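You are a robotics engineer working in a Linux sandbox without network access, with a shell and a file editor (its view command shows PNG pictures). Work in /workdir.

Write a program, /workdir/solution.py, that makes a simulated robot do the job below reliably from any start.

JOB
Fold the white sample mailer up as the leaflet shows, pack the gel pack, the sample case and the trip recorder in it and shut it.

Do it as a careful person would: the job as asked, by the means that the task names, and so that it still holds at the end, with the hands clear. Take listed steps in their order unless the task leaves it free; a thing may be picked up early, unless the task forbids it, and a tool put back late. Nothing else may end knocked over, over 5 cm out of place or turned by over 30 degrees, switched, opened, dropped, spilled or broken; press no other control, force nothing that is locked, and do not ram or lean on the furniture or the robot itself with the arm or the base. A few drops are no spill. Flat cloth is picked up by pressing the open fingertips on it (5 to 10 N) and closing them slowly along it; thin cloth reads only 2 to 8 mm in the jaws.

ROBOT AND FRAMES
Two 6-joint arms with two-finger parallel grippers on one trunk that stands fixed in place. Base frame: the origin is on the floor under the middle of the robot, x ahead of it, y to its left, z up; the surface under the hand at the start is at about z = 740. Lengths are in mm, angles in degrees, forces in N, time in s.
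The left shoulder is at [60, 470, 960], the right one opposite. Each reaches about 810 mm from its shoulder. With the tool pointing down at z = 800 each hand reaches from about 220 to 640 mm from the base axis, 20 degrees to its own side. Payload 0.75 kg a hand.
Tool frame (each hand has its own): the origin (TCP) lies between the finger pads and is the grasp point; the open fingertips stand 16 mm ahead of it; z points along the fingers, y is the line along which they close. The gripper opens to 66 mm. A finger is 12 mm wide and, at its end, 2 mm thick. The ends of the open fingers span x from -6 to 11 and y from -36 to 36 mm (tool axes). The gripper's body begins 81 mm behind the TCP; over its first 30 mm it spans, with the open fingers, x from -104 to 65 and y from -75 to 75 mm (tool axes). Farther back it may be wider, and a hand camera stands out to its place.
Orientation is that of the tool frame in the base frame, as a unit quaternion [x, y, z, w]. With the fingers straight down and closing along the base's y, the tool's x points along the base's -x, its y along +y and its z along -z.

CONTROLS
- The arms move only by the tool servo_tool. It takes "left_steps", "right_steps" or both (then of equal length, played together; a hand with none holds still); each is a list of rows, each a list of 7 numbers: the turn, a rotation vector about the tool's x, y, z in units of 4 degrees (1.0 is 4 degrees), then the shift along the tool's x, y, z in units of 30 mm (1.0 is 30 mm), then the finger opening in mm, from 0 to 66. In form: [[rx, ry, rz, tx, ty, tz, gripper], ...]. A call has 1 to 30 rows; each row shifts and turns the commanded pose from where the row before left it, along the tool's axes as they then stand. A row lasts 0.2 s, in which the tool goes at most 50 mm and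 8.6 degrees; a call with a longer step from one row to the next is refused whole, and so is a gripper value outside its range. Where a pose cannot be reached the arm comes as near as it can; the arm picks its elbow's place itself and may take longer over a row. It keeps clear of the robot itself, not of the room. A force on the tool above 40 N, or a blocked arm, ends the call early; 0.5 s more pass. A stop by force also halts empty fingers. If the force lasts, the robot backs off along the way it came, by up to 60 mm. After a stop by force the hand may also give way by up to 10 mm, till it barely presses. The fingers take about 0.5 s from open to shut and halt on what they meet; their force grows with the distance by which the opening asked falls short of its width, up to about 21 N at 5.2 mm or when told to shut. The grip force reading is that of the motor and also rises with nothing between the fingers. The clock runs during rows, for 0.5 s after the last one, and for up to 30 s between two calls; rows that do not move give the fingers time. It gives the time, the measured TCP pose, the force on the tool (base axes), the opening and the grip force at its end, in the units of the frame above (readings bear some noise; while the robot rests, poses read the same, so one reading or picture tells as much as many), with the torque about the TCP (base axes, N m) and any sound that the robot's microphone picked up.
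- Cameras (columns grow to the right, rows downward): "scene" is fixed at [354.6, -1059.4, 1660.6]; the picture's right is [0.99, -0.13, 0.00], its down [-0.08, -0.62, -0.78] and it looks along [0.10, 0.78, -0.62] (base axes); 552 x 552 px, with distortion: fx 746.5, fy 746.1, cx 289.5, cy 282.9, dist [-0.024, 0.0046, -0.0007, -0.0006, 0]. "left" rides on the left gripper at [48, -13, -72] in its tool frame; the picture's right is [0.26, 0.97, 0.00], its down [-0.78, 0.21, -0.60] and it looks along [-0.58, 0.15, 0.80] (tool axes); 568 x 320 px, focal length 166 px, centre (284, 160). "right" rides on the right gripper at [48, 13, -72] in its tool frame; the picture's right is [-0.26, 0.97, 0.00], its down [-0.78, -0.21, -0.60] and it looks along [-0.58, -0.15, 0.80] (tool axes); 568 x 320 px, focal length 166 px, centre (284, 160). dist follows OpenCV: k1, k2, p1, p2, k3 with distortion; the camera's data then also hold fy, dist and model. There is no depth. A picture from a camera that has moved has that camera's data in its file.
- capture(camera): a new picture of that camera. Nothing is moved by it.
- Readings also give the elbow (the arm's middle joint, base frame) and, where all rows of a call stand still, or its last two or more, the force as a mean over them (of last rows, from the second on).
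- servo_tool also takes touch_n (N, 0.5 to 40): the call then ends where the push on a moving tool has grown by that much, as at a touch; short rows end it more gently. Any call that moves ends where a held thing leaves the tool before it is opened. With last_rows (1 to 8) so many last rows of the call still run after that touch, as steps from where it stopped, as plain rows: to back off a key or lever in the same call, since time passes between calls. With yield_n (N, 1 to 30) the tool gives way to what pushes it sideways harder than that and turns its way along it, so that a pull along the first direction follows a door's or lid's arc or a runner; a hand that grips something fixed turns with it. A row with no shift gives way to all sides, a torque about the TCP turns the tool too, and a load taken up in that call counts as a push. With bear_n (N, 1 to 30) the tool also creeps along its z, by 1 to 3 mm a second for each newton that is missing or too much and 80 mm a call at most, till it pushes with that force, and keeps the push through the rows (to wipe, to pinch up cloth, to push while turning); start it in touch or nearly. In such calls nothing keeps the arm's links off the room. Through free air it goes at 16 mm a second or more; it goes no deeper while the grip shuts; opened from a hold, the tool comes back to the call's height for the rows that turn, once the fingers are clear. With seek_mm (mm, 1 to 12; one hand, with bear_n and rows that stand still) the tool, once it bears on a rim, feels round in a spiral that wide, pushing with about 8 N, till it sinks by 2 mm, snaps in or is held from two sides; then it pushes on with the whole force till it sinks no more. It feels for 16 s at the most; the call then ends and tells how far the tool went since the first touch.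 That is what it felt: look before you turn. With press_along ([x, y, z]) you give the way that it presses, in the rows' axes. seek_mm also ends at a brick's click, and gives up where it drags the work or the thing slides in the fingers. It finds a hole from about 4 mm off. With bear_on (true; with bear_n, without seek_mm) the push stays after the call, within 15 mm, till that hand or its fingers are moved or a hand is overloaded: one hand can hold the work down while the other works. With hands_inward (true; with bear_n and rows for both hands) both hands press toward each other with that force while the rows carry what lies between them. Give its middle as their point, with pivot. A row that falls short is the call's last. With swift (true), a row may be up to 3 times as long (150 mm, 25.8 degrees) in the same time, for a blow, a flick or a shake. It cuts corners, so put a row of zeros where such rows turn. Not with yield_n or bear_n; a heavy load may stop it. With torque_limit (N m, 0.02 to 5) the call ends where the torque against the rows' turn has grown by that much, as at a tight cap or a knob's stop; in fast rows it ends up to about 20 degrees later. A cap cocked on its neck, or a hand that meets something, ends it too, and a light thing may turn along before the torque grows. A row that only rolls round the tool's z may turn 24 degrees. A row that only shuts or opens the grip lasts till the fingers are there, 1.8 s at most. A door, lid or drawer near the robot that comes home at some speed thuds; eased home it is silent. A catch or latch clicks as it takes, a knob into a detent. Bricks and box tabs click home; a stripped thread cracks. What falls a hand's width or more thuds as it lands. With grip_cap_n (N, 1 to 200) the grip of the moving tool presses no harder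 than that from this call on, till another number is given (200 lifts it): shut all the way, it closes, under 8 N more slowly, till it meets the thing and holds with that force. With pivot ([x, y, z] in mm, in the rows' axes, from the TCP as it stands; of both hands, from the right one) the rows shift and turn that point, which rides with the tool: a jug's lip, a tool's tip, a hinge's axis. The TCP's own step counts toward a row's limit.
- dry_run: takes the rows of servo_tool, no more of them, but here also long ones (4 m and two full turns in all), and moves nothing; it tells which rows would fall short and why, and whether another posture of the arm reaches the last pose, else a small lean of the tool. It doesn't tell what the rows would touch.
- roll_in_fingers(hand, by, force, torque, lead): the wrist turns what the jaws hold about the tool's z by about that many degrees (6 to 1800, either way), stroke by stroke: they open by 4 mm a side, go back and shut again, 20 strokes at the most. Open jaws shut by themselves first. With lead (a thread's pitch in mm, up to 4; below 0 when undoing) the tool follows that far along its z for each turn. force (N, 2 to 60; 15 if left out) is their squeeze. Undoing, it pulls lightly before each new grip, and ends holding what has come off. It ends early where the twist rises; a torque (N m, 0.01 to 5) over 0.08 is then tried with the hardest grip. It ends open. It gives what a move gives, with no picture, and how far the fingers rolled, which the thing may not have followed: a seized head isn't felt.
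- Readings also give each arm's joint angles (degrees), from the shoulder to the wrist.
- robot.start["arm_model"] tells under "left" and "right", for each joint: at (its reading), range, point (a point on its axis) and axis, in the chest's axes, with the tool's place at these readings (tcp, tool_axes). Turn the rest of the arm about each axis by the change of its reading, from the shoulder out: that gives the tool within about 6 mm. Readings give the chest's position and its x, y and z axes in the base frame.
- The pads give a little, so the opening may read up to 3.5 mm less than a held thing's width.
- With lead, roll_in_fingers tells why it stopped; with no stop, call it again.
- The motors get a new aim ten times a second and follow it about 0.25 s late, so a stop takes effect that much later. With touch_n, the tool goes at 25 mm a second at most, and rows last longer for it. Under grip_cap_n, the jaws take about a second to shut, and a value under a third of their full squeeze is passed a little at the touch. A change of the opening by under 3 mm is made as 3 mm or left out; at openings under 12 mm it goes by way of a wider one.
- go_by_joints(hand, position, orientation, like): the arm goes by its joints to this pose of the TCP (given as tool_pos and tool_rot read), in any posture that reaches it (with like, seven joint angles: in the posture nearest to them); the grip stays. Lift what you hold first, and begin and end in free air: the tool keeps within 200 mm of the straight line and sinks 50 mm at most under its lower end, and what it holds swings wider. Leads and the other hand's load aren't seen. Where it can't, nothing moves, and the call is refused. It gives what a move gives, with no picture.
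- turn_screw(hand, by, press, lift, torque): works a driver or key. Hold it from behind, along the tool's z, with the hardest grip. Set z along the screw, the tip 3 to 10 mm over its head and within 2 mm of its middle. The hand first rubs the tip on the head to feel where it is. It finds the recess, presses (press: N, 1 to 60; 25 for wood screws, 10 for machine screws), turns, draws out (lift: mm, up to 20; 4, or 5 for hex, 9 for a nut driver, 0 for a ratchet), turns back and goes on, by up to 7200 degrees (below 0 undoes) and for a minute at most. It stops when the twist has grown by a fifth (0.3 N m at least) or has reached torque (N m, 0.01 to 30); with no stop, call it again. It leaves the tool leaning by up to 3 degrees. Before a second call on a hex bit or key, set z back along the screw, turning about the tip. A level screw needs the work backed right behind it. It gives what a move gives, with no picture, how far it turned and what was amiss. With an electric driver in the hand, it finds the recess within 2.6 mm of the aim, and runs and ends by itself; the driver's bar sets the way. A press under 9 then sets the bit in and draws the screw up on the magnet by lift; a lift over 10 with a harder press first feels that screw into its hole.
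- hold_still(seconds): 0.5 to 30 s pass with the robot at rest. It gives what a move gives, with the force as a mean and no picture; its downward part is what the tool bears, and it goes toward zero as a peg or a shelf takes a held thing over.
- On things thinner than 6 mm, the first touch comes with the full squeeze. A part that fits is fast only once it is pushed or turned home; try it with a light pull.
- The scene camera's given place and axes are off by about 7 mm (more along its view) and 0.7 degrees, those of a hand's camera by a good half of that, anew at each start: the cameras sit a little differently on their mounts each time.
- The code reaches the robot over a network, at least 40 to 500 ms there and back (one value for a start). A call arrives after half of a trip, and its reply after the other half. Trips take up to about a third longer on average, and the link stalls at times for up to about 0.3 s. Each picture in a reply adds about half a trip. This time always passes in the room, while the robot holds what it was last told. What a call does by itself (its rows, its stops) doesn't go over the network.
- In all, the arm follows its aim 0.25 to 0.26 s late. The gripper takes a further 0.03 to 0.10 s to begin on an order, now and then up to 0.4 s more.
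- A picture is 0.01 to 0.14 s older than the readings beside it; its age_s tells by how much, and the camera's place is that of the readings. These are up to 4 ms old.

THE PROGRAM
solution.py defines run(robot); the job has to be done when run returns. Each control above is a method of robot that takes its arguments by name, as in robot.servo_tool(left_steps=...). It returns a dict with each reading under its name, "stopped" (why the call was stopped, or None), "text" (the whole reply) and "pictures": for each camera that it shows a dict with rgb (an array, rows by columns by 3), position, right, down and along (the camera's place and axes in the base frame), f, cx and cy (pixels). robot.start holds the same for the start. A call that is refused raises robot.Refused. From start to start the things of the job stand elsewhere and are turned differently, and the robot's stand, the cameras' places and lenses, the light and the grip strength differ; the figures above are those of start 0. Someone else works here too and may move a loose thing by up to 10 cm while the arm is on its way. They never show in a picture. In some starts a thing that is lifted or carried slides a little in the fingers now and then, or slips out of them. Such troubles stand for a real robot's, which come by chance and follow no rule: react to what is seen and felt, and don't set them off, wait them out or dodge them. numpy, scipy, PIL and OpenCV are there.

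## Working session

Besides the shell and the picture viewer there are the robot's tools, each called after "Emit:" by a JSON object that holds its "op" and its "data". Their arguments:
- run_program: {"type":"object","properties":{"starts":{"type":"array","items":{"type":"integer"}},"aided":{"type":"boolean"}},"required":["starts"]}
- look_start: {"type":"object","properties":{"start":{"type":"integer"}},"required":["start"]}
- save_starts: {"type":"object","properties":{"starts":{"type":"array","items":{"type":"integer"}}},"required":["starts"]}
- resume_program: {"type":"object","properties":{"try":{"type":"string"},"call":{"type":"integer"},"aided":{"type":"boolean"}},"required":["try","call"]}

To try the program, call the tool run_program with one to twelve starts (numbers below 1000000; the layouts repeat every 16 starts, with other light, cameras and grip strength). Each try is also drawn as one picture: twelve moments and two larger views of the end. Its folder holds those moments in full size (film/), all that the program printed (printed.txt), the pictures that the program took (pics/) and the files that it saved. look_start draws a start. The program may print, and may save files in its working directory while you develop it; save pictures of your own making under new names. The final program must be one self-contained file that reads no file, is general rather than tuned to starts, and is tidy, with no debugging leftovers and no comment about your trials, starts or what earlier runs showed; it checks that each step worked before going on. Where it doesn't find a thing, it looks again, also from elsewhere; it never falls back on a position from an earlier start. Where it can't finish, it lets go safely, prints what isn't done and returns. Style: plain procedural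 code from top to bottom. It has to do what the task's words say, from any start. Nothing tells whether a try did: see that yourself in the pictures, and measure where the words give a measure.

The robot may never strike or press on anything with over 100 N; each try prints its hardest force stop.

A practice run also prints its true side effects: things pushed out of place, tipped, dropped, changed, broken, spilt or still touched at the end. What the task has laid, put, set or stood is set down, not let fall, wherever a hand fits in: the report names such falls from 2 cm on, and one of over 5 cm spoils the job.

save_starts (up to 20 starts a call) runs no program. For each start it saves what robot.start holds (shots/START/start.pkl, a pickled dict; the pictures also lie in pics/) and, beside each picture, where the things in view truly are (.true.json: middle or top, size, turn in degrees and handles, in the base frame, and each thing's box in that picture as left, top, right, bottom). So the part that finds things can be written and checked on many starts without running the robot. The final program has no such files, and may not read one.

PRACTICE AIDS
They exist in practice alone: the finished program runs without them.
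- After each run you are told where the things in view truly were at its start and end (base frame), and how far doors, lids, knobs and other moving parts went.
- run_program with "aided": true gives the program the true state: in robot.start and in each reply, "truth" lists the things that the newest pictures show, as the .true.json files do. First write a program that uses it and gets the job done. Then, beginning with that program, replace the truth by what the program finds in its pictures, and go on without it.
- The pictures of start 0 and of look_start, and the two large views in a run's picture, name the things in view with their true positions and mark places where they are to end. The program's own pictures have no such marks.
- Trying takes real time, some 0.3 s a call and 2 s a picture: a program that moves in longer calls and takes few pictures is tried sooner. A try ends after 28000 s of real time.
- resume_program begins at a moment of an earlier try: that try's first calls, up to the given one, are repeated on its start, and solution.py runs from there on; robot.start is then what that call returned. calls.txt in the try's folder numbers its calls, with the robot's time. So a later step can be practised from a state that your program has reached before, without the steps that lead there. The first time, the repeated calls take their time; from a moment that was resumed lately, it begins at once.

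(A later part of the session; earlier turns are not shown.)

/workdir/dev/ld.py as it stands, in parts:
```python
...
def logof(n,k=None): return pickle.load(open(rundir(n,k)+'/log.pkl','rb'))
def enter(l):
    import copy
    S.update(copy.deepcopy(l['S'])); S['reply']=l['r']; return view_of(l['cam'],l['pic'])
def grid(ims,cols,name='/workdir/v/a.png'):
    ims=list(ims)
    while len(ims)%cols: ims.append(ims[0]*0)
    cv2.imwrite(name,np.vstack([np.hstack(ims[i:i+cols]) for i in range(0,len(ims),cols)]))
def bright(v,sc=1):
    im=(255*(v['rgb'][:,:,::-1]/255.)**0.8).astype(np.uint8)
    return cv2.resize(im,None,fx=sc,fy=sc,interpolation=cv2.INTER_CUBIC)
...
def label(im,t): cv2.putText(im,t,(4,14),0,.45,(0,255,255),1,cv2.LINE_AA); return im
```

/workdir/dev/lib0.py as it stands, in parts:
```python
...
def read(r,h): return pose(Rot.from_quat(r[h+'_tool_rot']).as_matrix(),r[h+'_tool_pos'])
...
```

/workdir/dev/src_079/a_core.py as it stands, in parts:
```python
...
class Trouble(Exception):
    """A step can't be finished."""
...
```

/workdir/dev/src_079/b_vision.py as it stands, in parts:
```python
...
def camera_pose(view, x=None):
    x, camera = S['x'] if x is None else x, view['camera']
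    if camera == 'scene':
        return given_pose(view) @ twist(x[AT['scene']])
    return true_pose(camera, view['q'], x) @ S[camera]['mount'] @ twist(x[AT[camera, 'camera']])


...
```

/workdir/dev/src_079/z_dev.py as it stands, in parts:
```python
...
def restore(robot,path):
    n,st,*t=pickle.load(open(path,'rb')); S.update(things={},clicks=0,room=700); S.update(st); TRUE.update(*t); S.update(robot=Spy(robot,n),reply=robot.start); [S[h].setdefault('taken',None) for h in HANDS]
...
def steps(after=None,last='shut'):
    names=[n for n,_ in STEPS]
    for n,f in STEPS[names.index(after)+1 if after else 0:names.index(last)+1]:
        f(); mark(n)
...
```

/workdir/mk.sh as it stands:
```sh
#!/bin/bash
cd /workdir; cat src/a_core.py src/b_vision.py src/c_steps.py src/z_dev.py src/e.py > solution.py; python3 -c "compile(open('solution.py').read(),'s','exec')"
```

```bash
cd /workdir; for s in 143 138 9; do echo == $s; sed -n '/MARK front/,/MARK rolled/p' runs/079_start$s/dbg.txt | cut -c1-170 | tail -n +7 | grep -v rock9; done; grep -h "tuck" runs/079_start*/dbg.txt | cut -c1-150 | awk 'NR%2==0'
```

```text
== 143
265 curl r w -0.0 -40.7 29.9 | at -0.7 -42.8 25.1 | F -6 -4 9 g1.2 | 420 -40 0 t0 feL=90.1 sL=90.0 top=95.0 front=85.6 feR=90.3 sR=90.1
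268 hold l w 1.0 118.5 3.9 | at -0.9 120.4 2.0 | F -2 2 20 g22.4 | 420 -40 0 t0 feL=91.1
270 tuck 41.1 r w -0.0 -44.2 37.3 | at 0.7 -42.8 37.0 | F -3 -3 3 g0.2 | 421 -40 0 t0 feL=89.7 top=96.5 inner=7.8 front=88.2
271 tuck 31.5 r w -0.0 -45.8 26.6 | at 0.9 -43.5 34.0 | F 1 3 10 g8.1 | 421 -40 0 t0 top=98.0 inner=22.2
MARK down 271 t=760
272 STOP stopped in row 5 (right hand): the held thing left the tool; the commanded pose is now the squeeze_inner_wall<roll_front<attempt
273 press 24.3 r w -0.0 -46.0 19.4 | at -1.0 -47.3 14.2 | F 5 6 3 g4.0 | 421 -40 0 t0 top=94.7 inner=62.7 front=89.8 lid=0.0
275 pinch 9.3 r w -0.0 -52.5 13.5 | at 1.3 -52.2 15.4 | F 2 2 1 g29.0 | 423 -39 0 t0 top=69.8 inner=110.3
279 HEARD 'click, click' squeeze_inner_wall<roll_front<attempt
279 rock100 9.9 r w -0.0 -53.5 15.5 | at -0.0 -52.7 15.6 | F -2 -3 6 g29.0 | 421 -39 0 t1 top=79.6 inner=100.9
285 off r w -0.0 -53.5 85.5 | at -1.4 -54.1 82.1 | F 8 9 0 g0.0 | 421 -40 -1 t0 inner=99.5
287 survey r front wall err 0.9 -1.5 0.1 top 87/79 inner 87/99
290 tabs r w -0.0 -50.6 46.5 | at 0.3 -50.4 45.4 | F -4 -5 22 g23.0 | 421 -40 -1 t0 top=90.4 inner=88.7
MARK rolled 292 t=802
== 138
276 curl r w -0.0 -40.7 29.9 | at -2.4 -42.3 23.7 | F -6 -5 6 g1.4 | 425 -46 0 t0 feR=90.8 sR=89.8 sL=89.8 feL=91.1 front=87.7 top=95.9 inner=11.5
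279 hold l w 1.0 118.5 3.9 | at 0.0 119.6 2.4 | F 0 0 17 g14.5 | 426 -46 0 t0 top=97.0
281 tuck 42.2 r w -0.0 -44.2 37.3 | at -0.3 -43.8 38.5 | F -8 -7 3 g0.0 | 426 -46 0 t0 feL=89.9 top=95.6 inner=7.3
282 tuck 32.2 r w -0.0 -45.8 26.6 | at 0.5 -44.5 33.3 | F 0 1 9 g8.2 | 426 -46 0 t0 top=98.1 inner=22.8
MARK down 282 t=831
283 STOP stopped in row 5 (right hand): the held thing left the tool; the commanded pose is now the squeeze_inner_wall<roll_front<attempt
284 press 24.0 r w -0.0 -46.0 19.4 | at 0.1 -47.7 14.7 | F 9 10 3 g18.1 | 426 -47 0 t0 front=90.6 top=96.4 inner=59.0
286 pinch 16.5 r w -0.0 -52.5 13.5 | at 0.3 -51.1 15.1 | F -5 -8 2 g20.3 | 427 -47 0 t0 sR=88.7 top=73.5 inner=94.6
288 press 25.0 r w -0.0 -46.0 19.4 | at -3.9 -49.3 8.4 | F 4 5 0 g0.1 | 427 -45 0 t0 feR=89.6 sL=88.8 front=89.6 top=70.2 inner=107.4
290 pinch 9.5 r w -0.0 -52.5 13.5 | at 0.2 -52.1 11.9 | F 10 11 -2 g21.3 | 428 -44 0 t1 front=90.6 inner=109.2
294 HEARD 'click, click' squeeze_inner_wall<roll_front<attempt
294 rock100 9.5 r w -0.0 -53.5 15.5 | at -1.9 -53.4 13.9 | F 0 -2 5 g20.8 | 426 -46 0 t2 back=2.1 top=79.4 inner=101.1
300 off r w -0.0 -53.5 85.5 | at -1.0 -52.9 82.0 | F 8 11 -1 g0.2 | 426 -46 0 t0 back=-0.0 front=89.4 inner=99.7
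302 survey r front wall err -0.5 -2.3 -0.1 top 87/79 inner 88/99
305 tabs r w -0.0 -50.6 46.5 | at -0.5 -49.6 45.1 | F -2 -2 24 g16.2 | 426 -46 0 t0 top=89.6 inner=89.4
MARK rolled 307 t=884
== 9
262 curl r w -0.0 -40.7 29.9 | at -1.4 -43.0 24.7 | F -10 -7 9 g1.4 | 421 -48 0 t0 sR=90.1 feR=90.3 front=85.6 top=94.6 inner=14.6 sL=90.1 feL=90.3
265 hold l w 1.0 118.5 3.9 | at -0.4 119.0 1.7 | F 0 0 16 g17.2 | 422 -48 0 t0 inner=13.5
267 tuck 40.7 r w -0.0 -44.2 37.3 | at -0.2 -43.5 37.6 | F -1 -2 3 g0.3 | 422 -48 0 t0 front=87.6 top=96.5 inner=7.8
268 tuck 31.7 r w -0.0 -45.8 26.6 | at 0.6 -44.3 33.4 | F -1 0 11 g8.7 | 422 -48 0 t0 top=98.1 inner=24.7
MARK down 268 t=825
269 press 25.9 r w -0.0 -46.0 19.4 | at 0.6 -45.9 18.0 | F -1 0 6 g4.8 | 422 -48 0 t0 front=90.5 inner=53.4
271 pinch 17.3 r w -0.0 -52.5 13.5 | at 2.8 -49.5 18.0 | F 7 9 6 g16.5 | 423 -47 0 t0 top=77.9 inner=87.9
273 press 26.3 r w -0.0 -46.0 19.4 | at -2.4 -48.5 9.6 | F 0 0 0 g0.2 | 423 -47 0 t0 sR=89.1 front=88.5 top=89.1 inner=72.4 sL=89.0
275 pinch 9.4 r w -0.0 -52.5 13.5 | at 0.4 -52.7 11.3 | F -4 -3 0 g23.2 | 424 -46 1 t0 front=90.5 top=70.4 inner=109.7
279 HEARD 'click, click' squeeze_inner_wall<roll_front<attempt
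279 rock100 9.7 r w -0.0 -53.5 15.5 | at -0.1 -52.9 12.4 | F -2 -1 7 g24.3 | 424 -47 1 t1 back=1.3 top=79.6 inner=101.0
285 off r w -0.0 -53.5 85.5 | at 1.1 -54.3 79.2 | F 10 12 -2 g0.1 | 424 -47 1 t0 front=89.4 back=-0.1 inner=98.9
287 survey r front wall err -1.7 3.4 -0.6 top 87/80 inner 88/98
290 tabs r w -0.0 -50.6 46.5 | at 0.7 -51.0 45.9 | F -6 -7 23 g18.7 | 424 -47 1 t0 front=90.4 top=87.2 inner=91.8
MARK rolled 292 t=879
268 tuck 31.4 r w -0.0 -45.8 26.6 | at 0.5 -44.8 32.8 | F 2 4 11 g7.9 | 426 -47 0 t0 front=88.0 top=98.2 inner=25.3 feL=90.5
269 tuck 30.8 r w -0.0 -45.8 26.6 | at 0.1 -44.9 34.9 | F -10 -11 8 g8.9 | 425 -49 0 t0 feL=90.5 inner=20.5 top=98.3
259 tuck 30.8 r w -0.0 -45.8 26.6 | at 0.9 -44.6 32.5 | F -10 -12 6 g7.8 | 427 -47 -1 t0 inner=25.6
264 tuck 31.3 r w -0.0 -45.8 26.6 | at 1.1 -44.2 33.6 | F -11 -12 7 g8.6 | 429 -40 0 t0 front=88.6 inner=22.3 top=98.2
250 tuck 31.2 r w -0.0 -45.8 26.6 | at 0.5 -43.8 33.1 | F -10 -11 6 g7.7 | 425 -47 -1 t0 top=98.2 inner=22.5
281 tuck 30.1 r w -0.0 -45.8 26.6 | at 2.0 -45.3 31.5 | F 4 6 8 g6.5 | 425 -48 0 t0 inner=29.5 top=98.2 feL=90.4 front=89.0 sR=90.2
261 tuck 30.9 r w -0.0 -45.8 26.6 | at 1.5 -44.7 32.5 | F -2 -2 11 g7.5 | 419 -45 0 t0 feR=90.5 top=98.2 inner=26.4 front=88.0 feL=90.5
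282 tuck 32.2 r w -0.0 -45.8 26.6 | at 0.5 -44.5 33.3 | F 0 1 9 g8.2 | 426 -46 0 t0 top=98.1 inner=22.8
247 tuck 31.5 r w -0.0 -45.8 26.6 | at 0.9 -44.2 33.3 | F -7 -5 9 g9.2 | 427 -42 0 t0 front=87.8 top=98.3 inner=21.6
281 tuck 30.5 r w -0.0 -45.8 26.6 | at 1.3 -44.6 30.3 | F -2 -3 4 g4.3 | 423 -46 0 t0 top=98.1 inner=32.6 feL=89.5
271 tuck 31.5 r w -0.0 -45.8 26.6 | at 0.9 -43.5 34.0 | F 1 3 10 g8.1 | 421 -40 0 t0 top=98.0 inner=22.2
268 tuck 31.7 r w -0.0 -45.8 26.6 | at 0.6 -44.3 33.4 | F -1 0 11 g8.7 | 422 -48 0 t0 top=98.1 inner=24.7
```

```bash
cd /workdir; sed -n '/MARK flap/,/MARK gel/p' runs/079_start138/dbg.txt | cut -c1-190; sed -n '/MARK gel/,/MARK sample/p' runs/079_start131/dbg.txt | cut -c1-190;  grep -h "captured" runs/079_start*/dbg.txt | cut -c1-150; grep -c TROUBLE runs/079_start*/dbg.txt
```

```text
MARK flap 373 t=1081
376 spot left gel pack q0.99 (array([382. , 444.4]), 89) ([381.0, 443.0, 751.0], 90.0, 0)
378 survey l err -1.8 -0.7 -0.0 beL 83/85 beR 82/86 wR 76/87
380 spot left gel pack q0.97 (array([383.3, 443.9]), 89) ([381.0, 443.0, 751.0], 90.0, 0)
381 down l w 0.0 0.0 9.0 | at -2.4 1.1 7.5 | F 0 2 0 g0.0 | 420 -43 1 t0 top=88.3
382 picked 43.2 l w 0.0 0.0 9.0 | at -2.1 0.7 7.6 | F 0 1 0 g20.8 | 420 -43 1 t0 
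384 STOP stopped in row 4 (left hand): the held thing left the tool; the commanded pose is now the  move<pack<attempt
   miss left [ 4.4 -0.   7.8 -0.1  1.   0.1]
389 spot left gel pack q0.42 None ([392.0, 443.0, 751.0], 109.0, 0)
392 spot left gel pack q0.94 (array([390.6, 445.1]), 112) ([392.0, 443.0, 751.0], 109.0, 0)
394 survey l err -2.0 -1.1 0.0 beL 83/85 beR 82/86 wR 75/87
397 spot left gel pack q0.97 (array([393.3, 444.7]), 109) ([392.0, 443.0, 751.0], 109.0, 0)
398 down l w 0.0 0.0 9.0 | at -2.5 1.8 8.8 | F 0 1 -2 g0.0 | 420 -43 1 t0 
399 picked 43.2 l w 0.0 0.0 9.0 | at -2.6 1.4 8.8 | F 0 0 0 g21.3 | 420 -43 1 t0 
in hand [ 4.1  0.  -6.1 -0.  -0.9 -0. ] [0.6, 1.0, 0.8, 0.55, 0.99, 0.55] 1
407 put l w -51.0 9.4 12.0 | at -49.0 9.7 11.8 | F 1 -1 4 g20.7 | 420 -43 1 t0 
410 spot left gel pack q0.92 (array([368.8, -40.1]), 93) ([370.0, -34.0, 754.0], -89.0, 0)
MARK gel 411 t=1180
MARK gel 357 t=996
360 spot right sample case q1.00 (array([ 481.2, -444. ]), 89) ([481.0, -443.0, 752.0], 270.0, 0)
362 survey r err 0.1 -1.7 0.4 beL 83/86 sL 84/89 beR 82/86
364 spot right sample case q0.38 None ([568.0, -437.0, 752.0], 269.0, 0)
366 spot right sample case q1.00 (array([ 568.3, -437.4]), 91) ([568.0, -437.0, 752.0], 269.0, 0)
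368 survey r err 0.1 -2.0 0.5 beL 83/86 sL 85/89 lid 3/0 beR 82/86
370 spot right sample case q1.00 (array([ 567.2, -440.2]), 89) ([568.0, -437.0, 752.0], 269.0, 0)
371 down r w -0.0 0.0 11.0 | at 1.6 0.5 8.6 | F 0 -3 0 g0.0 | 421 -43 0 t0 
372 picked 43.0 r w -0.0 0.0 11.0 | at 1.8 0.5 8.6 | F 0 -4 0 g33.5 | 421 -43 0 t0 
373 STOP stopped in row 5 (right hand): the held thing left the tool; the commanded pose is now the pick<pack<attempt
378 spot right sample case q1.00 (array([ 567.7, -440.2]), 101) ([568.0, -440.0, 752.0], -79.0, 0)
380 survey r err 0.1 -2.1 0.5 sL 85/89 lid 3/0 beR 82/86 feR 86/89
382 spot right sample case q1.00 (array([ 566.4, -443. ]), 102) ([568.0, -440.0, 752.0], -79.0, 0)
383 down r w 0.0 0.0 11.0 | at 0.5 0.9 11.7 | F 1 9 1 g0.0 | 421 -43 0 t0 
384 picked 43.0 r w 0.0 0.0 11.0 | at 0.9 0.6 11.8 | F 0 1 1 g32.7 | 421 -43 0 t0 
in hand [ 3.   0.  -3.1  0.  -3.6 -0. ] [0.6, 0.83, 0.81, 0.81] 0
392 put r w 6.0 8.3 14.2 | at 6.4 8.3 15.7 | F -1 0 4 g33.2 | 421 -43 0 t0 
395 spot right sample case q1.00 (array([429.9, -38. ]), 91) ([431.0, -37.0, 755.0], 90.0, 0)
MARK sample 396 t=1082
436 captured l w -0.0 36.5 37.8 | at -3.4 38.2 29.5 | F -3 2 6 g1.3 | 423 -49 -1 t0 back=86.5 flap=89.7 lid=88.5
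437 captured l w -0.0 36.5 37.8 | at -4.0 37.3 30.0 | F 2 -3 5 g0.5 | 415 -48 -1 t0 lid=88.2 flap=89.9
427 captured l w -0.0 36.5 37.8 | at -3.0 39.7 30.1 | F -3 2 6 g1.1 | 424 -48 1 t0 flap=90.0 lid=88.0
445 captured l w -0.0 36.5 37.8 | at -4.6 37.4 29.8 | F -1 1 4 g0.1 | 428 -40 0 t0 lid=88.7 flap=89.6
436 captured l w -0.0 36.5 37.8 | at -3.6 38.8 30.8 | F 4 -4 4 g1.0 | 425 -48 0 t0 flap=90.1
449 captured l w -0.0 36.5 37.8 | at -1.8 37.7 28.4 | F 0 -1 6 g0.0 | 419 -49 -1 t0 lid=89.3 flap=89.2
429 captured l w -0.0 36.5 37.8 | at -2.5 38.4 28.1 | F 4 -4 3 g0.7 | 414 -44 0 t0 flap=88.8 lid=89.9
472 captured l w -0.0 36.5 37.8 | at -1.4 41.5 24.7 | F 3 -2 2 g0.2 | 423 -40 1 t0 
415 captured l w -0.0 36.5 37.8 | at -5.0 36.0 30.2 | F 3 -4 4 g0.8 | 425 -45 -1 t0 lid=88.2 flap=89.8
448 captured l w -0.0 36.5 37.8 | at -4.3 41.0 23.9 | F -3 0 3 g0.6 | 423 -46 -1 t0 wL=87.5 lid=96.1 flap=83.3
440 captured l w -0.0 36.5 37.8 | at -4.5 37.7 30.1 | F -1 0 5 g1.0 | 416 -45 0 t0 wL=87.2 flap=90.2
442 captured l w -0.0 36.5 37.8 | at -5.2 35.9 30.3 | F 1 -3 5 g0.4 | 418 -50 -1 t0 flap=89.8 lid=88.3 wL=87.2
runs/079_start100/dbg.txt:0
runs/079_start101/dbg.txt:0
runs/079_start112/dbg.txt:0
runs/079_start130/dbg.txt:0
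runs/079_start131/dbg.txt:0
runs/079_start133/dbg.txt:0
runs/079_start136/dbg.txt:0
runs/079_start138/dbg.txt:0
runs/079_start139/dbg.txt:0
runs/079_start140/dbg.txt:0
runs/079_start143/dbg.txt:0
runs/079_start9/dbg.txt:0
```

```bash
cd /workdir; for s in 131 130 139 112; do echo == $s; grep -n "flap=-[0-9][0-9]\|flap=-[3-9]" runs/079_start$s/dbg.txt | cut -c1-190; done; sed -n '/MARK rolled/,/MARK flap/p' runs/079_start131/dbg.txt | cut -c1-190
```

```text
== 131
150:298 bent l w -65.4 126.3 86.2 | at -66.4 127.5 84.7 | F -2 2 0 g33.0 | 425 -48 -27 t1 wL=144.5 lid=-7.3 flap=-11.6
156:312 bent l w 65.4 130.4 82.7 | at 67.6 131.2 80.1 | F 0 0 -1 g33.2 | 422 -43 26 t1 back=39.8 flap=-31.3 wR=148.9
157:314 off l w 88.9 146.3 157.9 | at 90.5 146.7 155.1 | F 0 0 -1 g0.1 | 420 -43 27 t0 back=41.5 lid=0.8 flap=-4.4 wR=87.7
== 130
155:312 bent l w -65.4 123.9 87.8 | at -66.6 124.9 84.2 | F 1 0 0 g33.0 | 431 -45 -27 t1 lid=-3.9 flap=-11.8 wL=144.6 back=45.0
161:326 bent l w 65.4 129.8 83.3 | at 67.8 129.4 81.1 | F 0 -1 0 g33.2 | 427 -40 26 t0 lid=-2.4 flap=-23.0 back=41.4 wR=148.6
162:328 off l w 88.9 145.2 158.6 | at 89.1 146.5 155.4 | F 0 0 -1 g0.2 | 425 -40 27 t0 lid=1.6 flap=-4.7 wR=87.6
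== 139
149:295 bent l w -65.4 124.3 87.9 | at -65.3 126.3 84.3 | F 8 0 0 g33.2 | 428 -45 -26 t0 wL=145.9 back=44.8 lid=-4.5 flap=-12.6
155:309 bent l w 65.4 127.9 84.9 | at 69.1 128.5 82.5 | F 1 -2 -2 g32.9 | 424 -43 26 t0 back=42.4 lid=-1.9 flap=-23.8 wR=148.4
156:311 off l w 88.9 141.0 160.6 | at 89.4 141.2 157.3 | F 0 -4 0 g0.0 | 423 -43 27 t0 back=43.4 lid=0.7 flap=-4.4 wR=87.5
== 112
155:307 bent l w -65.4 124.3 87.9 | at -65.7 124.0 87.8 | F -13 2 0 g33.1 | 426 -48 -26 t1 wL=145.6 flap=-13.1 lid=-4.7
161:321 bent l w 65.4 127.3 85.2 | at 67.2 127.2 85.1 | F 0 -3 -1 g32.9 | 423 -45 26 t0 flap=-11.6 back=42.0 wR=150.1
MARK rolled 270 t=757
273 survey r err -1.6 -0.5 0.2 sL 84/89
276 pinch 8.5 r w 35.0 -53.1 25.5 | at 35.7 -53.1 25.2 | F -7 -7 0 g32.7 | 428 -46 0 t0 inner=89.4
279 survey l err -1.1 -1.2 0.1 sL 84/89
bend left wing [999, 81]
280 tipped r w 33.5 -65.4 25.0 | at 32.9 -64.2 24.1 | F 3 3 0 g32.9 | 419 -50 -12 t28 
283 gripped 1.8 l w -108.0 139.1 106.5 | at -107.5 138.6 106.5 | F 1 0 0 g33.4 | 418 -51 -12 t28 
284 untipped l w -108.0 134.0 78.9 | at -106.2 135.8 79.2 | F 1 2 0 g32.8 | 421 -47 -11 t3 back=29.0 wL=-1.1 lid=13.3 front=90.6
286 bent l w -108.0 42.8 109.5 | at -108.2 40.4 110.7 | F -5 8 0 g33.2 | 418 -44 -11 t0 beL=89.6 lid=11.0 front=89.6 beR=89.6
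288 off l w -117.7 169.5 139.9 | at -117.1 169.2 139.1 | F 1 0 -1 g0.1 | 419 -44 -12 t0 beL=86.4 back=45.9 lid=0.3 beR=86.3
290 survey l back wall err -0.2 -2.5 0.2 beL 83/86 sL 84/89 beR 82/86
MARK open 290 t=811
293 survey l back wall err 0.1 -3.6 -0.2 beL 83/86 sL 84/89 beR 82/86
bend left wing [999, 151]
296 gripped 1.8 l w -111.0 133.9 78.9 | at -110.5 133.1 79.3 | F 0 0 0 g33.2 | 422 -44 -27 t0 
298 bent l w -65.4 126.3 86.2 | at -66.4 127.5 84.7 | F -2 2 0 g33.0 | 425 -48 -27 t1 wL=144.5 lid=-7.3 flap=-11.6
300 off l w -88.9 138.4 162.1 | at -88.7 138.9 159.4 | F 3 0 -1 g0.1 | 425 -46 -27 t0 back=43.5 wL=85.3 lid=-1.0 flap=-1.3
304 survey l left wing err -1.1 -2.8 0.0 beL 83/86 sL 84/89 beR 82/86
307 survey l back wall err -1.0 -1.5 0.2 beL 83/86 sL 84/89 lid 1/-1 beR 82/86
bend right wing [999, 29]
310 gripped 1.8 l w 111.0 137.6 75.0 | at 110.0 135.6 73.9 | F -1 0 0 g32.9 | 421 -44 27 t0 
312 bent l w 65.4 130.4 82.7 | at 67.6 131.2 80.1 | F 0 0 -1 g33.2 | 422 -43 26 t1 back=39.8 flap=-31.3 wR=148.9
314 off l w 88.9 146.3 157.9 | at 90.5 146.7 155.1 | F 0 0 -1 g0.1 | 420 -43 27 t0 back=41.5 lid=0.8 flap=-4.4 wR=87.7
318 survey l right wing err -1.3 -2.9 -0.2 beL 83/86 sL 84/89 flap 0/-4 beR 82/86 wR 84/87
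321 survey l back wall err -0.8 -2.6 -0.2 beL 83/86 sL 84/89 flap 0/-4 beR 82/86
bend flap [999, 50]
324 gripped 1.8 l w -20.0 175.3 104.9 | at -20.7 174.9 104.8 | F 0 0 1 g32.9 | 421 -43 -12 t0 flap=-0.7
326 bent l w -20.0 167.5 95.6 | at -19.9 165.1 98.1 | F -6 6 0 g33.1 | 421 -43 -12 t0 back=35.2 lid=2.1 flap=92.9
328 off l w -38.1 160.8 176.1 | at -39.3 159.1 173.5 | F 0 0 -2 g0.0 | 421 -43 -12 t0 back=38.8 lid=0.9 flap=53.5
332 survey l flap err -1.5 -1.5 0.3 beL 83/86 sL 84/89 beR 82/86 wR 85/87
MARK flap 336 t=946
```

```bash
cd /workdir; cat > src/e.py <<'EOF'
_between=between; FIRST=[1]
def between(keys,step):
    if len(keys[0])==3 and list(keys[0])==[88,10,54] and FIRST:
        FIRST.pop(); return _between([[88,10,54],[90,10,104],[90,52,98]],step)
    return _between(keys,step)
_sq=squeeze_inner_wall; ONCE=[1]
def squeeze_inner_wall(hand,C):
    if ONCE: ONCE.pop(); raise Trouble('forced')
    _sq(hand,C)
def main(robot):
    restore(robot,'/workdir/runs/078_start143/mark_ears.pkl'); steps('ears','rolled')
EOF
./mk.sh
```

```text
(no output)
```

Emit:
{"op": "resume_program", "data": {"try": "078_start143", "call": 217, "aided": true}}

```text
start 143: the program ran to its end; ended at 889 s after 106 calls; force stops 0; side effects: none; picture: runs/080_start143/film.png
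truly, at the start (base frame, mm): white sample mailer middle [441.0, -53.0, 741.0], turned 22.0 degrees; gel pack middle [472.0, 283.0, 751.0], turned -106.0 degrees; white sample mailer inside top [440.0, -51.0, 743.0], turned 22.0 degrees; sample case middle [694.0, -389.0, 752.0], turned -169.0 degrees; trip recorder middle [267.0, -271.0, 749.0], turned 52.0 degrees; white sample mailer left front ear middle [365.0, -169.0, 741.0], turned to -0.0 degrees (shut 90.0, open 0.0); white sample mailer left side middle [336.0, -94.0, 741.0], turned to 0.0 degrees (shut 90.0, open 0.0); white sample mailer wall top middle [479.0, -149.0, 741.0], turned to -0.0 degrees (shut 90.0, open 0.0); white sample mailer inner wall middle [488.0, -171.0, 741.0], turned to 0.0 degrees (shut 90.0, open 0.0); white sample mailer front wall middle [470.0, -125.0, 741.0], turned to -0.0 degrees (shut 90.0, open 0.0); white sample mailer left lid wing middle [289.0, 53.0, 741.0], turned to 0.0 degrees (shut 90.0, open 0.0); white sample mailer left back ear middle [307.0, -22.0, 741.0], turned to 0.0 degrees (shut 90.0, open 0.0); white sample mailer lid middle [385.0, 88.0, 741.0], turned to -0.0 degrees (shut 90.0, open 0.0); white sample mailer lid flap middle [360.0, 152.0, 741.0], turned to 0.0 degrees (shut 90.0, open 0.0); white sample mailer back wall middle [412.0, 20.0, 741.0], turned to -0.0 degrees (shut 90.0, open 0.0); white sample mailer right front ear middle [576.0, -86.0, 741.0], turned to -0.0 degrees (shut 90.0, open 0.0)
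truly, at the end (base frame, mm): white sample mailer middle [427.0, -3.0, 742.0], turned 0.0 degrees; gel pack middle [477.0, 444.0, 751.0], turned 1.0 degrees; white sample mailer inside top [427.0, -1.0, 743.0], turned 0.0 degrees; sample case middle [573.0, -444.0, 752.0], turned 180.0 degrees; trip recorder middle [380.0, -444.0, 749.0], turned 0.0 degrees; white sample mailer wall top middle [427.0, -57.0, 784.0], turned to 91.5 degrees (shut 90.0, open 0.0); white sample mailer lid middle [426.0, 148.0, 741.0], turned to 0.0 degrees (shut 90.0, open 0.0); white sample mailer back wall middle [427.0, 75.0, 742.0], turned to -0.1 degrees (shut 90.0, open 0.0); white sample mailer inner wall middle [427.0, -53.0, 763.0], turned to 87.6 degrees (shut 90.0, open 0.0); white sample mailer front wall middle [427.0, -60.0, 763.0], turned to 89.3 degrees (shut 90.0, open 0.0); white sample mailer left back ear middle [359.0, 53.0, 763.0], turned to 81.7 degrees (shut 90.0, open 0.0); white sample mailer right back ear middle [494.0, 54.0, 763.0], turned to 81.9 degrees (shut 90.0, open 0.0); white sample mailer right front ear middle [492.0, -56.0, 763.0], turned to 89.5 degrees (shut 90.0, open 0.0); white sample mailer lid flap middle [426.0, 217.0, 742.0], turned to 0.5 degrees (shut 90.0, open 0.0); white sample mailer left front ear middle [363.0, -57.0, 763.0], turned to 89.5 degrees (shut 90.0, open 0.0); white sample mailer left lid wing middle [324.0, 150.0, 742.0], turned to 0.4 degrees (shut 90.0, open 0.0)
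truly, parts that move: white sample mailer left front ear turns from 90 (shut) to 0 (open) degrees: -0 at the start, -31.5 to 146.8 on the way, 89.5 at the end; white sample mailer left side turns from 90 (shut) to 0 (open) degrees: 0 at the start, 0 to 147.3 on the way, 89.9 at the end; white sample mailer wall top turns from 90 (shut) to 0 (open) degrees: -0 at the start, -0.1 to 98.5 on the way, 91.5 at the end; white sample mailer inner wall turns from 90 (shut) to 0 (open) degrees: 0 at the start, 0 to 111 on the way, 87.6 at the end; white sample mailer front wall turns from 90 (shut) to 0 (open) degrees: -0 at the start, -0.1 to 91.8 on the way, 89.3 at the end; white sample mailer left lid wing turns from 90 (shut) to 0 (open) degrees: 0 at the start, 0 to 0.5 on the way, 0.4 at the end; white sample mailer left back ear turns from 90 (shut) to 0 (open) degrees: 0 at the start, -31.4 to 146.6 on the way, 81.7 at the end; white sample mailer lid turns from 90 (shut) to 0 (open) degrees: -0 at the start, -0.1 to 1.1 on the way, 0 at the end
Trouble: forced.
310 HEARD 'click, click' squeeze_inner_wall<squeeze_inner_wall<roll_front
front:248 down:267 front:290 down:303 rolled:323
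```

```bash
cd /workdir; sed -n '/MARK front/,$p' runs/080_start143/dbg.txt | cut -c1-190
```

```text
MARK front 248 t=715
252 curl r w -0.0 -113.3 54.6 | at 0.0 -112.6 53.8 | F 0 0 -7 g22.6 | 420 -42 -1 t0 front=47.6
253 curl r w -0.0 -93.9 66.1 | at -0.1 -91.1 68.1 | F -8 -5 1 g0.1 | 420 -42 -1 t0 top=5.8 front=71.9
254 curl r w -0.0 -74.9 61.4 | at -2.3 -69.7 63.4 | F -6 -7 4 g0.0 | 420 -42 -1 t0 feL=90.9 top=11.7 inner=6.8 front=90.7 feR=90.9
255 curl r w -0.0 -59.4 55.0 | at -1.9 -54.7 55.6 | F -2 -6 6 g0.2 | 420 -43 -1 t0 feL=103.4 top=29.2 inner=12.8 front=91.8 feR=104.2
256 curl r w -0.0 -49.0 42.4 | at -1.9 -44.9 42.3 | F -2 -3 8 g2.3 | 420 -43 -1 t0 feL=97.7 top=55.1 feR=97.5
257 curl r w -0.0 -40.7 29.9 | at -0.8 -42.0 26.0 | F -2 -1 7 g1.7 | 420 -43 -1 t0 feL=89.2 sL=89.9 top=94.1 front=83.7 feR=89.2 sR=89.9
260 hold l w 1.0 118.5 3.9 | at 0.1 119.5 2.4 | F -4 5 18 g22.8 | 420 -43 -1 t0 
262 tuck 41.4 r w -0.0 -43.8 44.4 | at 0.5 -43.8 44.9 | F 0 -1 2 g0.0 | 420 -43 -1 t0 top=92.7 inner=6.9 front=84.7
263 tuck 32.0 r w -0.0 -44.7 29.1 | at 0.8 -40.0 40.8 | F -2 0 12 g3.9 | 420 -43 -1 t0 feL=91.7 top=94.5 inner=8.2 front=90.6 feR=91.9
264 tuck 29.6 r w -0.0 -45.8 26.6 | at 0.8 -41.1 41.2 | F -1 -1 16 g5.0 | 420 -43 -1 t0 
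266 tuck 35.4 r w -0.0 -45.5 30.1 | at -0.8 -42.9 33.8 | F 0 0 6 g1.8 | 420 -43 -1 t0 feL=89.6 top=97.5 inner=19.4 front=87.3 feR=89.5
267 tuck 31.4 r w -0.0 -45.8 26.6 | at -0.4 -44.2 33.0 | F -10 -11 7 g7.3 | 420 -43 -1 t0 inner=24.1 front=88.9
MARK down 267 t=753
TROUBLE forced
274 hold l w 0.8 28.5 4.0 | at 0.8 29.1 2.2 | F -5 5 18 g22.9 | 421 -3 0 t0 feL=86.6 sL=87.4 top=57.2 inner=10.6 front=51.6 feR=86.6 sR=87.0
276 locate right None False [(0.33, 190)] err -1.3 -40.5 -0.5 feL 81/86 inner 5/10 feR 81/86
276 locate right (110, 32) True [(0.33, 190), (0.82, 162), (0.12, 315), (0.33, 184), (0.19, 251)] err 0.9 1.1 0.0 feL 81/86 inner 3/10 feR 81/86
276 survey r front wall err 0.9 1.1 0.0 feL 81/86 inner 3/10 feR 81/86
280 hold l w 0.9 28.5 3.9 | at 1.4 31.1 2.2 | F -1 1 20 g22.4 | 422 -3 0 t0 
282 survey r front wall err 1.3 0.3 -0.1 feL 81/86 inner 2/10 front 23/51 feR 81/86
285 arc41 r w 61.7 -0.0 51.6 | at 57.5 -0.5 53.3 | F 0 0 -7 g0.2 | 422 -3 0 t0 
286 arc86 r w 7.1 -0.0 80.1 | at 4.3 -1.4 80.2 | F 6 -6 2 g0.0 | 422 -3 0 t0 
287 held r w 7.1 -0.0 80.1 | at 3.4 -0.8 80.6 | F 3 -5 2 g0.1 | 422 -4 0 t0 
288 off r w 4.0 -151.4 90.4 | at 5.1 -151.2 88.7 | F 2 0 -3 g0.1 | 422 -4 0 t0 
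290 survey r front wall err 0.6 0.1 0.0 feL 81/86 inner 2/10 front 54/51 feR 81/86
MARK front 290 t=820
294 curl r w -0.0 -105.2 48.7 | at -9.7 -91.5 52.1 | F -6 -4 3 g0.0 | 422 -4 0 t0 
295 curl r w -0.0 -72.8 52.0 | at -9.1 -64.0 48.8 | F -3 -5 2 g0.1 | 422 -5 0 t0 feL=87.6 top=63.9 front=72.0
296 curl r w -0.0 -49.0 41.0 | at -6.6 -47.1 34.2 | F -4 -4 5 g0.1 | 422 -5 0 t0 feL=88.6 top=80.0 inner=13.1 front=81.3 feR=88.5
297 curl r w -0.0 -40.7 29.9 | at -3.9 -43.1 24.7 | F -9 -8 11 g2.8 | 422 -5 0 t0 sL=89.9 top=89.1 inner=23.8 sR=89.9
300 hold l w 1.1 118.5 3.8 | at 0.4 120.3 2.3 | F -1 2 18 g22.1 | 424 -4 0 t0 
302 tuck 41.4 r w -0.0 -44.2 37.3 | at -0.6 -43.0 37.7 | F -8 -8 2 g1.4 | 424 -4 0 t0 top=91.4 inner=18.8 front=82.8
303 tuck 31.4 r w -0.0 -45.8 26.6 | at 0.4 -44.1 32.4 | F -8 -10 5 g7.4 | 424 -4 0 t0 feL=89.7 top=98.0 inner=26.6 front=89.7 feR=90.0
MARK down 303 t=848
304 press 23.8 r w -0.0 -46.0 19.4 | at 1.0 -47.2 17.7 | F 1 3 7 g3.3 | 424 -4 0 t0 inner=56.1
306 pinch 9.5 r w -0.0 -52.5 13.5 | at 3.9 -53.1 18.9 | F 6 8 8 g29.3 | 427 -3 0 t0 top=70.4 inner=109.7
307 rock94 8.6 r w -0.0 -53.6 14.9 | at 3.7 -52.8 18.6 | F 5 6 3 g28.1 | 427 -3 0 t0 
308 rock90 8.2 r w -0.0 -53.6 14.5 | at 3.8 -52.8 18.3 | F 8 9 5 g26.0 | 427 -3 0 t0 top=69.1 inner=111.0
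309 rock95 8.8 r w -0.0 -53.6 15.0 | at 3.7 -52.8 18.1 | F 1 2 10 g28.2 | 427 -3 0 t0 top=75.1 inner=105.3
310 HEARD 'click, click' squeeze_inner_wall<squeeze_inner_wall<roll_front
310 rock100 10.3 r w -0.0 -53.5 15.5 | at 3.8 -53.4 17.5 | F 2 0 8 g29.1 | 427 -3 0 t0 top=80.0 inner=100.6
316 off r w -0.0 -53.5 85.5 | at 1.2 -54.0 82.6 | F -2 -4 -1 g0.0 | 427 -3 0 t0 top=81.6 inner=97.4
318 survey r front wall err 0.7 -1.3 -0.0 sL 85/89 top 87/81 inner 88/97
321 tabs r w -0.0 -50.6 46.5 | at 0.2 -50.0 45.6 | F -3 -4 23 g21.9 | 427 -3 0 t0 top=91.5 inner=87.5
MARK rolled 323 t=889
```

```bash
cd /workdir; for d in runs/06[6-9]_* runs/07*_start*; do [ -f $d/dbg.txt ] || continue; awk -v d=$d '/MARK/{m=$2} /locate .* None False/{ for(i=1;i<=NF;i++) if($i=="err"){ e=sqrt($(i+1)^2+$(i+2)^2); if(e>25) print d, "after", m, $1, $(i+1), $(i+2), $(i+3)} }' $d/dbg.txt; done | awk '$3!="clear" && $3!="cal"' | head -60; echo; for d in runs/06[6-9]_* runs/07*_start*; do [ -f $d/dbg.txt ] || continue; awk -v d=$d '/MARK/{m=$2} /spot .* None/{print d,"after",m,$0}' $d/dbg.txt; done | cut -c1-150 | head -70
```

```text
runs/066_start12 after trip 512 -4.7 29.5 2.7
runs/066_start12 after trip 552 -8.0 36.1 0.1
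runs/066_start13 after trip 504 -6.0 29.1 2.7
runs/066_start13 after trip 544 -8.1 27.1 0.5
runs/066_start13 after trip 546 -1.9 28.6 -0.2
runs/066_start13 after trip 612 1.6 85.0 -1.8
runs/066_start13 after trip 693 -7.7 23.8 0.8
runs/066_start21 after trip 480 -0.3 39.8 1.4
runs/066_start21 after trip 520 -3.9 38.6 2.7
runs/066_start7 after trip 531 -2.8 28.7 1.1
runs/066_start7 after trip 571 -4.4 25.3 0.7
runs/066_start7 after trip 611 -4.5 25.0 0.7
runs/066_start9 after trip 498 -4.2 49.3 0.7
runs/066_start9 after trip 538 -4.9 32.6 3.3
runs/071_start100 after  456 -2.3 36.9 0.0
runs/078_start112 after trip 434 -9.4 27.8 3.1
runs/078_start130 after trip 448 -6.9 47.5 0.5
runs/078_start138 after trip 473 1.1 31.3 -0.1
runs/078_start143 after down 277 -2.5 -40.9 1.4
runs/078_start143 after down 340 -16.0 -27.3 -3.9

runs/066_start19 after cal 20 spot scene sample case q0.68 None ([498.0, -301.0, 752.0], 136.0, 0)
runs/066_start19 after cal 20 spot scene trip recorder q0.42 None ([362.0, -284.0, 749.0], -49.0, 0)
runs/066_start19 after cal 22 spot left sample case q0.04 None ([498.0, -301.0, 752.0], 136.0, 0)
runs/066_start21 after cal 20 spot scene sample case q0.05 None ([540.0, -251.0, 752.0], 193.0, 0)
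runs/066_start21 after cal 22 spot left sample case q0.00 None ([540.0, -251.0, 752.0], 193.0, 0)
runs/066_start22 after cal 20 spot scene sample case q0.72 None ([384.0, -262.0, 752.0], -48.0, 0)
runs/066_start9 after cal 20 spot scene gel pack q0.31 None ([332.0, 322.0, 751.0], 136.0, 0)
runs/066_start9 after cal 39 spot right trip recorder q0.50 None ([475.0, -448.0, 749.0], 91.0, 0)
runs/066_start9 after gel 424 spot right sample case q0.27 None ([378.0, -449.0, 752.0], 90.0, 0)
runs/066_start9 after sample 446 spot right trip recorder q0.29 None ([475.0, -448.0, 749.0], 91.0, 0)
runs/070_start100 after cal 20 spot scene sample case q0.32 None ([687.0, -293.0, 752.0], 213.0, 0)
runs/070_start100 after cal 22 spot left sample case q0.00 None ([687.0, -293.0, 752.0], 213.0, 0)
runs/070_start102 after cal 20 spot scene gel pack q0.46 None ([404.0, 300.0, 751.0], 221.0, 0)
runs/070_start102 after cal 20 spot scene sample case q0.64 None ([384.0, -262.0, 752.0], -48.0, 0)
runs/070_start103 after cal 20 spot scene sample case q0.08 None ([432.0, -278.0, 752.0], -31.0, 0)
runs/070_start103 after cal 22 spot left sample case q0.00 None ([432.0, -278.0, 752.0], -31.0, 0)
runs/070_start110 after cal 41 spot left gel pack q0.71 None ([673.0, 328.0, 751.0], 225.0, 0)
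runs/070_start116 after cal 20 spot scene sample case q0.17 None ([687.0, -293.0, 752.0], 213.0, 0)
runs/070_start116 after cal 22 spot left sample case q0.00 None ([687.0, -293.0, 752.0], 213.0, 0)
runs/070_start97 after cal 20 spot scene sample case q0.34 None ([434.0, -217.0, 752.0], 171.0, 0)
runs/070_start97 after cal 20 spot scene trip recorder q0.00 None ([324.0, -229.0, 749.0], -31.0, 0)
runs/070_start98 after cal 20 spot scene sample case q0.05 None ([455.0, -279.0, 752.0], 265.0, 0)
runs/078_start129 after cal 20 spot scene gel pack q0.61 None ([385.0, 304.0, 751.0], 189.0, 0)
runs/078_start129 after cal 49 spot right trip recorder q0.10 None ([239.0, -272.0, 749.0], -31.0, 0)
runs/078_start129 after cal 51 spot right trip recorder q0.68 None ([239.0, -272.0, 749.0], -31.0, 0)
runs/078_start129 after cal 53 spot right trip recorder q0.00 None ([239.0, -272.0, 749.0], -31.0, 0)
runs/078_start129 after cal 55 spot right trip recorder q0.34 None ([239.0, -272.0, 749.0], -31.0, 0)
runs/078_start129 after cal 57 spot right trip recorder q0.00 None ([239.0, -272.0, 749.0], -31.0, 0)
runs/078_start129 after cal 59 spot right trip recorder q0.00 None ([239.0, -272.0, 749.0], -31.0, 0)
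runs/078_start130 after sample 412 spot right trip recorder q0.58 None ([481.0, -34.0, 752.0], 90.0, 0)
runs/078_start135 after cal 20 spot scene gel pack q0.63 None ([458.0, 300.0, 751.0], 27.0, 0)
runs/078_start135 after cal 20 spot scene sample case q0.71 None ([432.0, -278.0, 752.0], -31.0, 0)
runs/078_start135 after cal 24 spot left sample case q0.29 None ([432.0, -278.0, 752.0], -31.0, 0)
runs/078_start138 after cal 21 spot scene sample case q0.00 None ([580.0, -257.0, 752.0], 64.0, 0)
runs/078_start138 after cal 21 spot scene trip recorder q0.49 None ([245.0, -246.0, 749.0], 77.0, 0)
runs/078_start138 after cal 23 spot left sample case q0.00 None ([580.0, -257.0, 752.0], 64.0, 0)
runs/078_start138 after cal 29 spot left trip recorder q0.00 None ([245.0, -246.0, 749.0], 77.0, 0)
runs/078_start138 after cal 32 spot right trip recorder q0.00 None ([245.0, -246.0, 749.0], 77.0, 0)
runs/078_start138 after cal 35 spot left trip recorder q0.00 None ([245.0, -246.0, 749.0], 77.0, 0)
runs/078_start138 after cal 38 spot right trip recorder q0.00 None ([245.0, -246.0, 749.0], 77.0, 0)
runs/078_start138 after cal 41 spot left trip recorder q0.00 None ([245.0, -246.0, 749.0], 77.0, 0)
runs/078_start138 after cal 44 spot right trip recorder q0.70 None ([245.0, -246.0, 749.0], 77.0, 0)
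runs/079_start100 after cal 20 spot scene sample case q0.32 None ([687.0, -293.0, 752.0], 213.0, 0)
runs/079_start100 after cal 22 spot left sample case q0.00 None ([687.0, -293.0, 752.0], 213.0, 0)
runs/079_start130 after sample 422 spot right trip recorder q0.57 None ([480.0, -30.0, 752.0], 89.0, 0)
runs/079_start131 after cal 20 spot scene trip recorder q0.51 None ([362.0, -284.0, 749.0], -49.0, 0)
runs/079_start131 after gel 364 spot right sample case q0.38 None ([568.0, -437.0, 752.0], 269.0, 0)
runs/079_start133 after cal 20 spot scene trip recorder q0.00 None ([274.0, -225.0, 749.0], 74.0, 0)
runs/079_start133 after cal 22 spot left trip recorder q0.59 None ([274.0, -225.0, 749.0], 74.0, 0)
runs/079_start133 after cal 25 spot right trip recorder q0.36 None ([274.0, -225.0, 749.0], 74.0, 0)
runs/079_start133 after cal 28 spot left trip recorder q0.00 None ([274.0, -225.0, 749.0], 74.0, 0)
runs/079_start133 after cal 31 spot right trip recorder q0.00 None ([274.0, -225.0, 749.0], 74.0, 0)
runs/079_start133 after cal 34 spot left trip recorder q0.00 None ([274.0, -225.0, 749.0], 74.0, 0)
runs/079_start138 after cal 21 spot scene sample case q0.00 None ([580.0, -257.0, 752.0], 64.0, 0)
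runs/079_start138 after cal 21 spot scene trip recorder q0.49 None ([245.0, -246.0, 749.0], 77.0, 0)
runs/079_start138 after cal 23 spot left sample case q0.00 None ([580.0, -257.0, 752.0], 64.0, 0)
runs/079_start138 after cal 29 spot left trip recorder q0.00 None ([245.0, -246.0, 749.0], 77.0, 0)
runs/079_start138 after cal 32 spot right trip recorder q0.00 None ([245.0, -246.0, 749.0], 77.0, 0)
runs/079_start138 after cal 35 spot left trip recorder q0.00 None ([245.0, -246.0, 749.0], 77.0, 0)
runs/079_start138 after cal 38 spot right trip recorder q0.00 None ([245.0, -246.0, 749.0], 77.0, 0)
runs/079_start138 after cal 41 spot left trip recorder q0.00 None ([245.0, -246.0, 749.0], 77.0, 0)
runs/079_start138 after cal 44 spot right trip recorder q0.64 None ([245.0, -246.0, 749.0], 77.0, 0)
runs/079_start138 after flap 389 spot left gel pack q0.42 None ([392.0, 443.0, 751.0], 109.0, 0)
runs/079_start140 after cal 20 spot scene sample case q0.00 None ([416.0, -293.0, 752.0], -20.0, 0)
runs/079_start9 after cal 20 spot scene gel pack q0.31 None ([332.0, 322.0, 751.0], 136.0, 0)
runs/079_start9 after cal 39 spot right trip recorder q0.64 None ([476.0, -449.0, 749.0], 90.0, 0)
runs/079_start9 after sample 402 spot right trip recorder q0.35 None ([476.0, -449.0, 749.0], 90.0, 0)
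```

```bash
cd /workdir; cat > dev/t51.py <<'EOF'
exec(open('/workdir/dev/ld.py').read())
import sys
L=logof(int(sys.argv[1]),int(sys.argv[2])); ims=[]
for l in L:
    if l['n'] in map(int,sys.argv[4:]):
        v=enter(l); P=_spot(v,sys.argv[3]); im=bright(v,1)
        t=[t for t in l['truth'] or [] if t['name']==sys.argv[3]]
        im=cv2.resize(im,(568,320)) if l['cam']=='scene' else im
        ims.append(label(im,'%d %s q%.2f %s'%(l['n'],l['cam'],v['res'],camera_pose(v)[:3,3].round())))
grid(ims,2)
EOF
grep -n "trip recorder" runs/079_start138/dbg.txt | head -12 | cut -c1-150; python3 dev/t51.py 79 138 'trip recorder' 21 32 38 44 47 50
```

```text
14:21 spot scene trip recorder q0.49 None ([245.0, -246.0, 749.0], 77.0, 0)
17:29 spot left trip recorder q0.00 None ([245.0, -246.0, 749.0], 77.0, 0)
18:32 spot right trip recorder q0.00 None ([245.0, -246.0, 749.0], 77.0, 0)
19:35 spot left trip recorder q0.00 None ([245.0, -246.0, 749.0], 77.0, 0)
20:38 spot right trip recorder q0.00 None ([245.0, -246.0, 749.0], 77.0, 0)
21:41 spot left trip recorder q0.00 None ([245.0, -246.0, 749.0], 77.0, 0)
22:44 spot right trip recorder q0.64 None ([245.0, -246.0, 749.0], 77.0, 0)
23:47 spot left trip recorder q0.94 (array([ 242.5, -247.7]), 78) ([245.0, -246.0, 749.0], 77.0, 0)
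38:82 spot right trip recorder q1.00 (array([ 244.4, -246.2]), 77) ([245.0, -246.0, 749.0], 77.0, 0)
39:84 spot right trip recorder q1.00 (array([ 244.5, -245.8]), 77) ([245.0, -246.0, 749.0], 77.0, 0)
44:96 spot right trip recorder q0.97 (array([ 380.8, -443.9]), 92) ([381.0, -444.0, 749.0], 90.0, 0)
207:434 spot right trip recorder q0.97 (array([ 379.6, -445.5]), 92) ([381.0, -444.0, 749.0], 90.0, 0)
```

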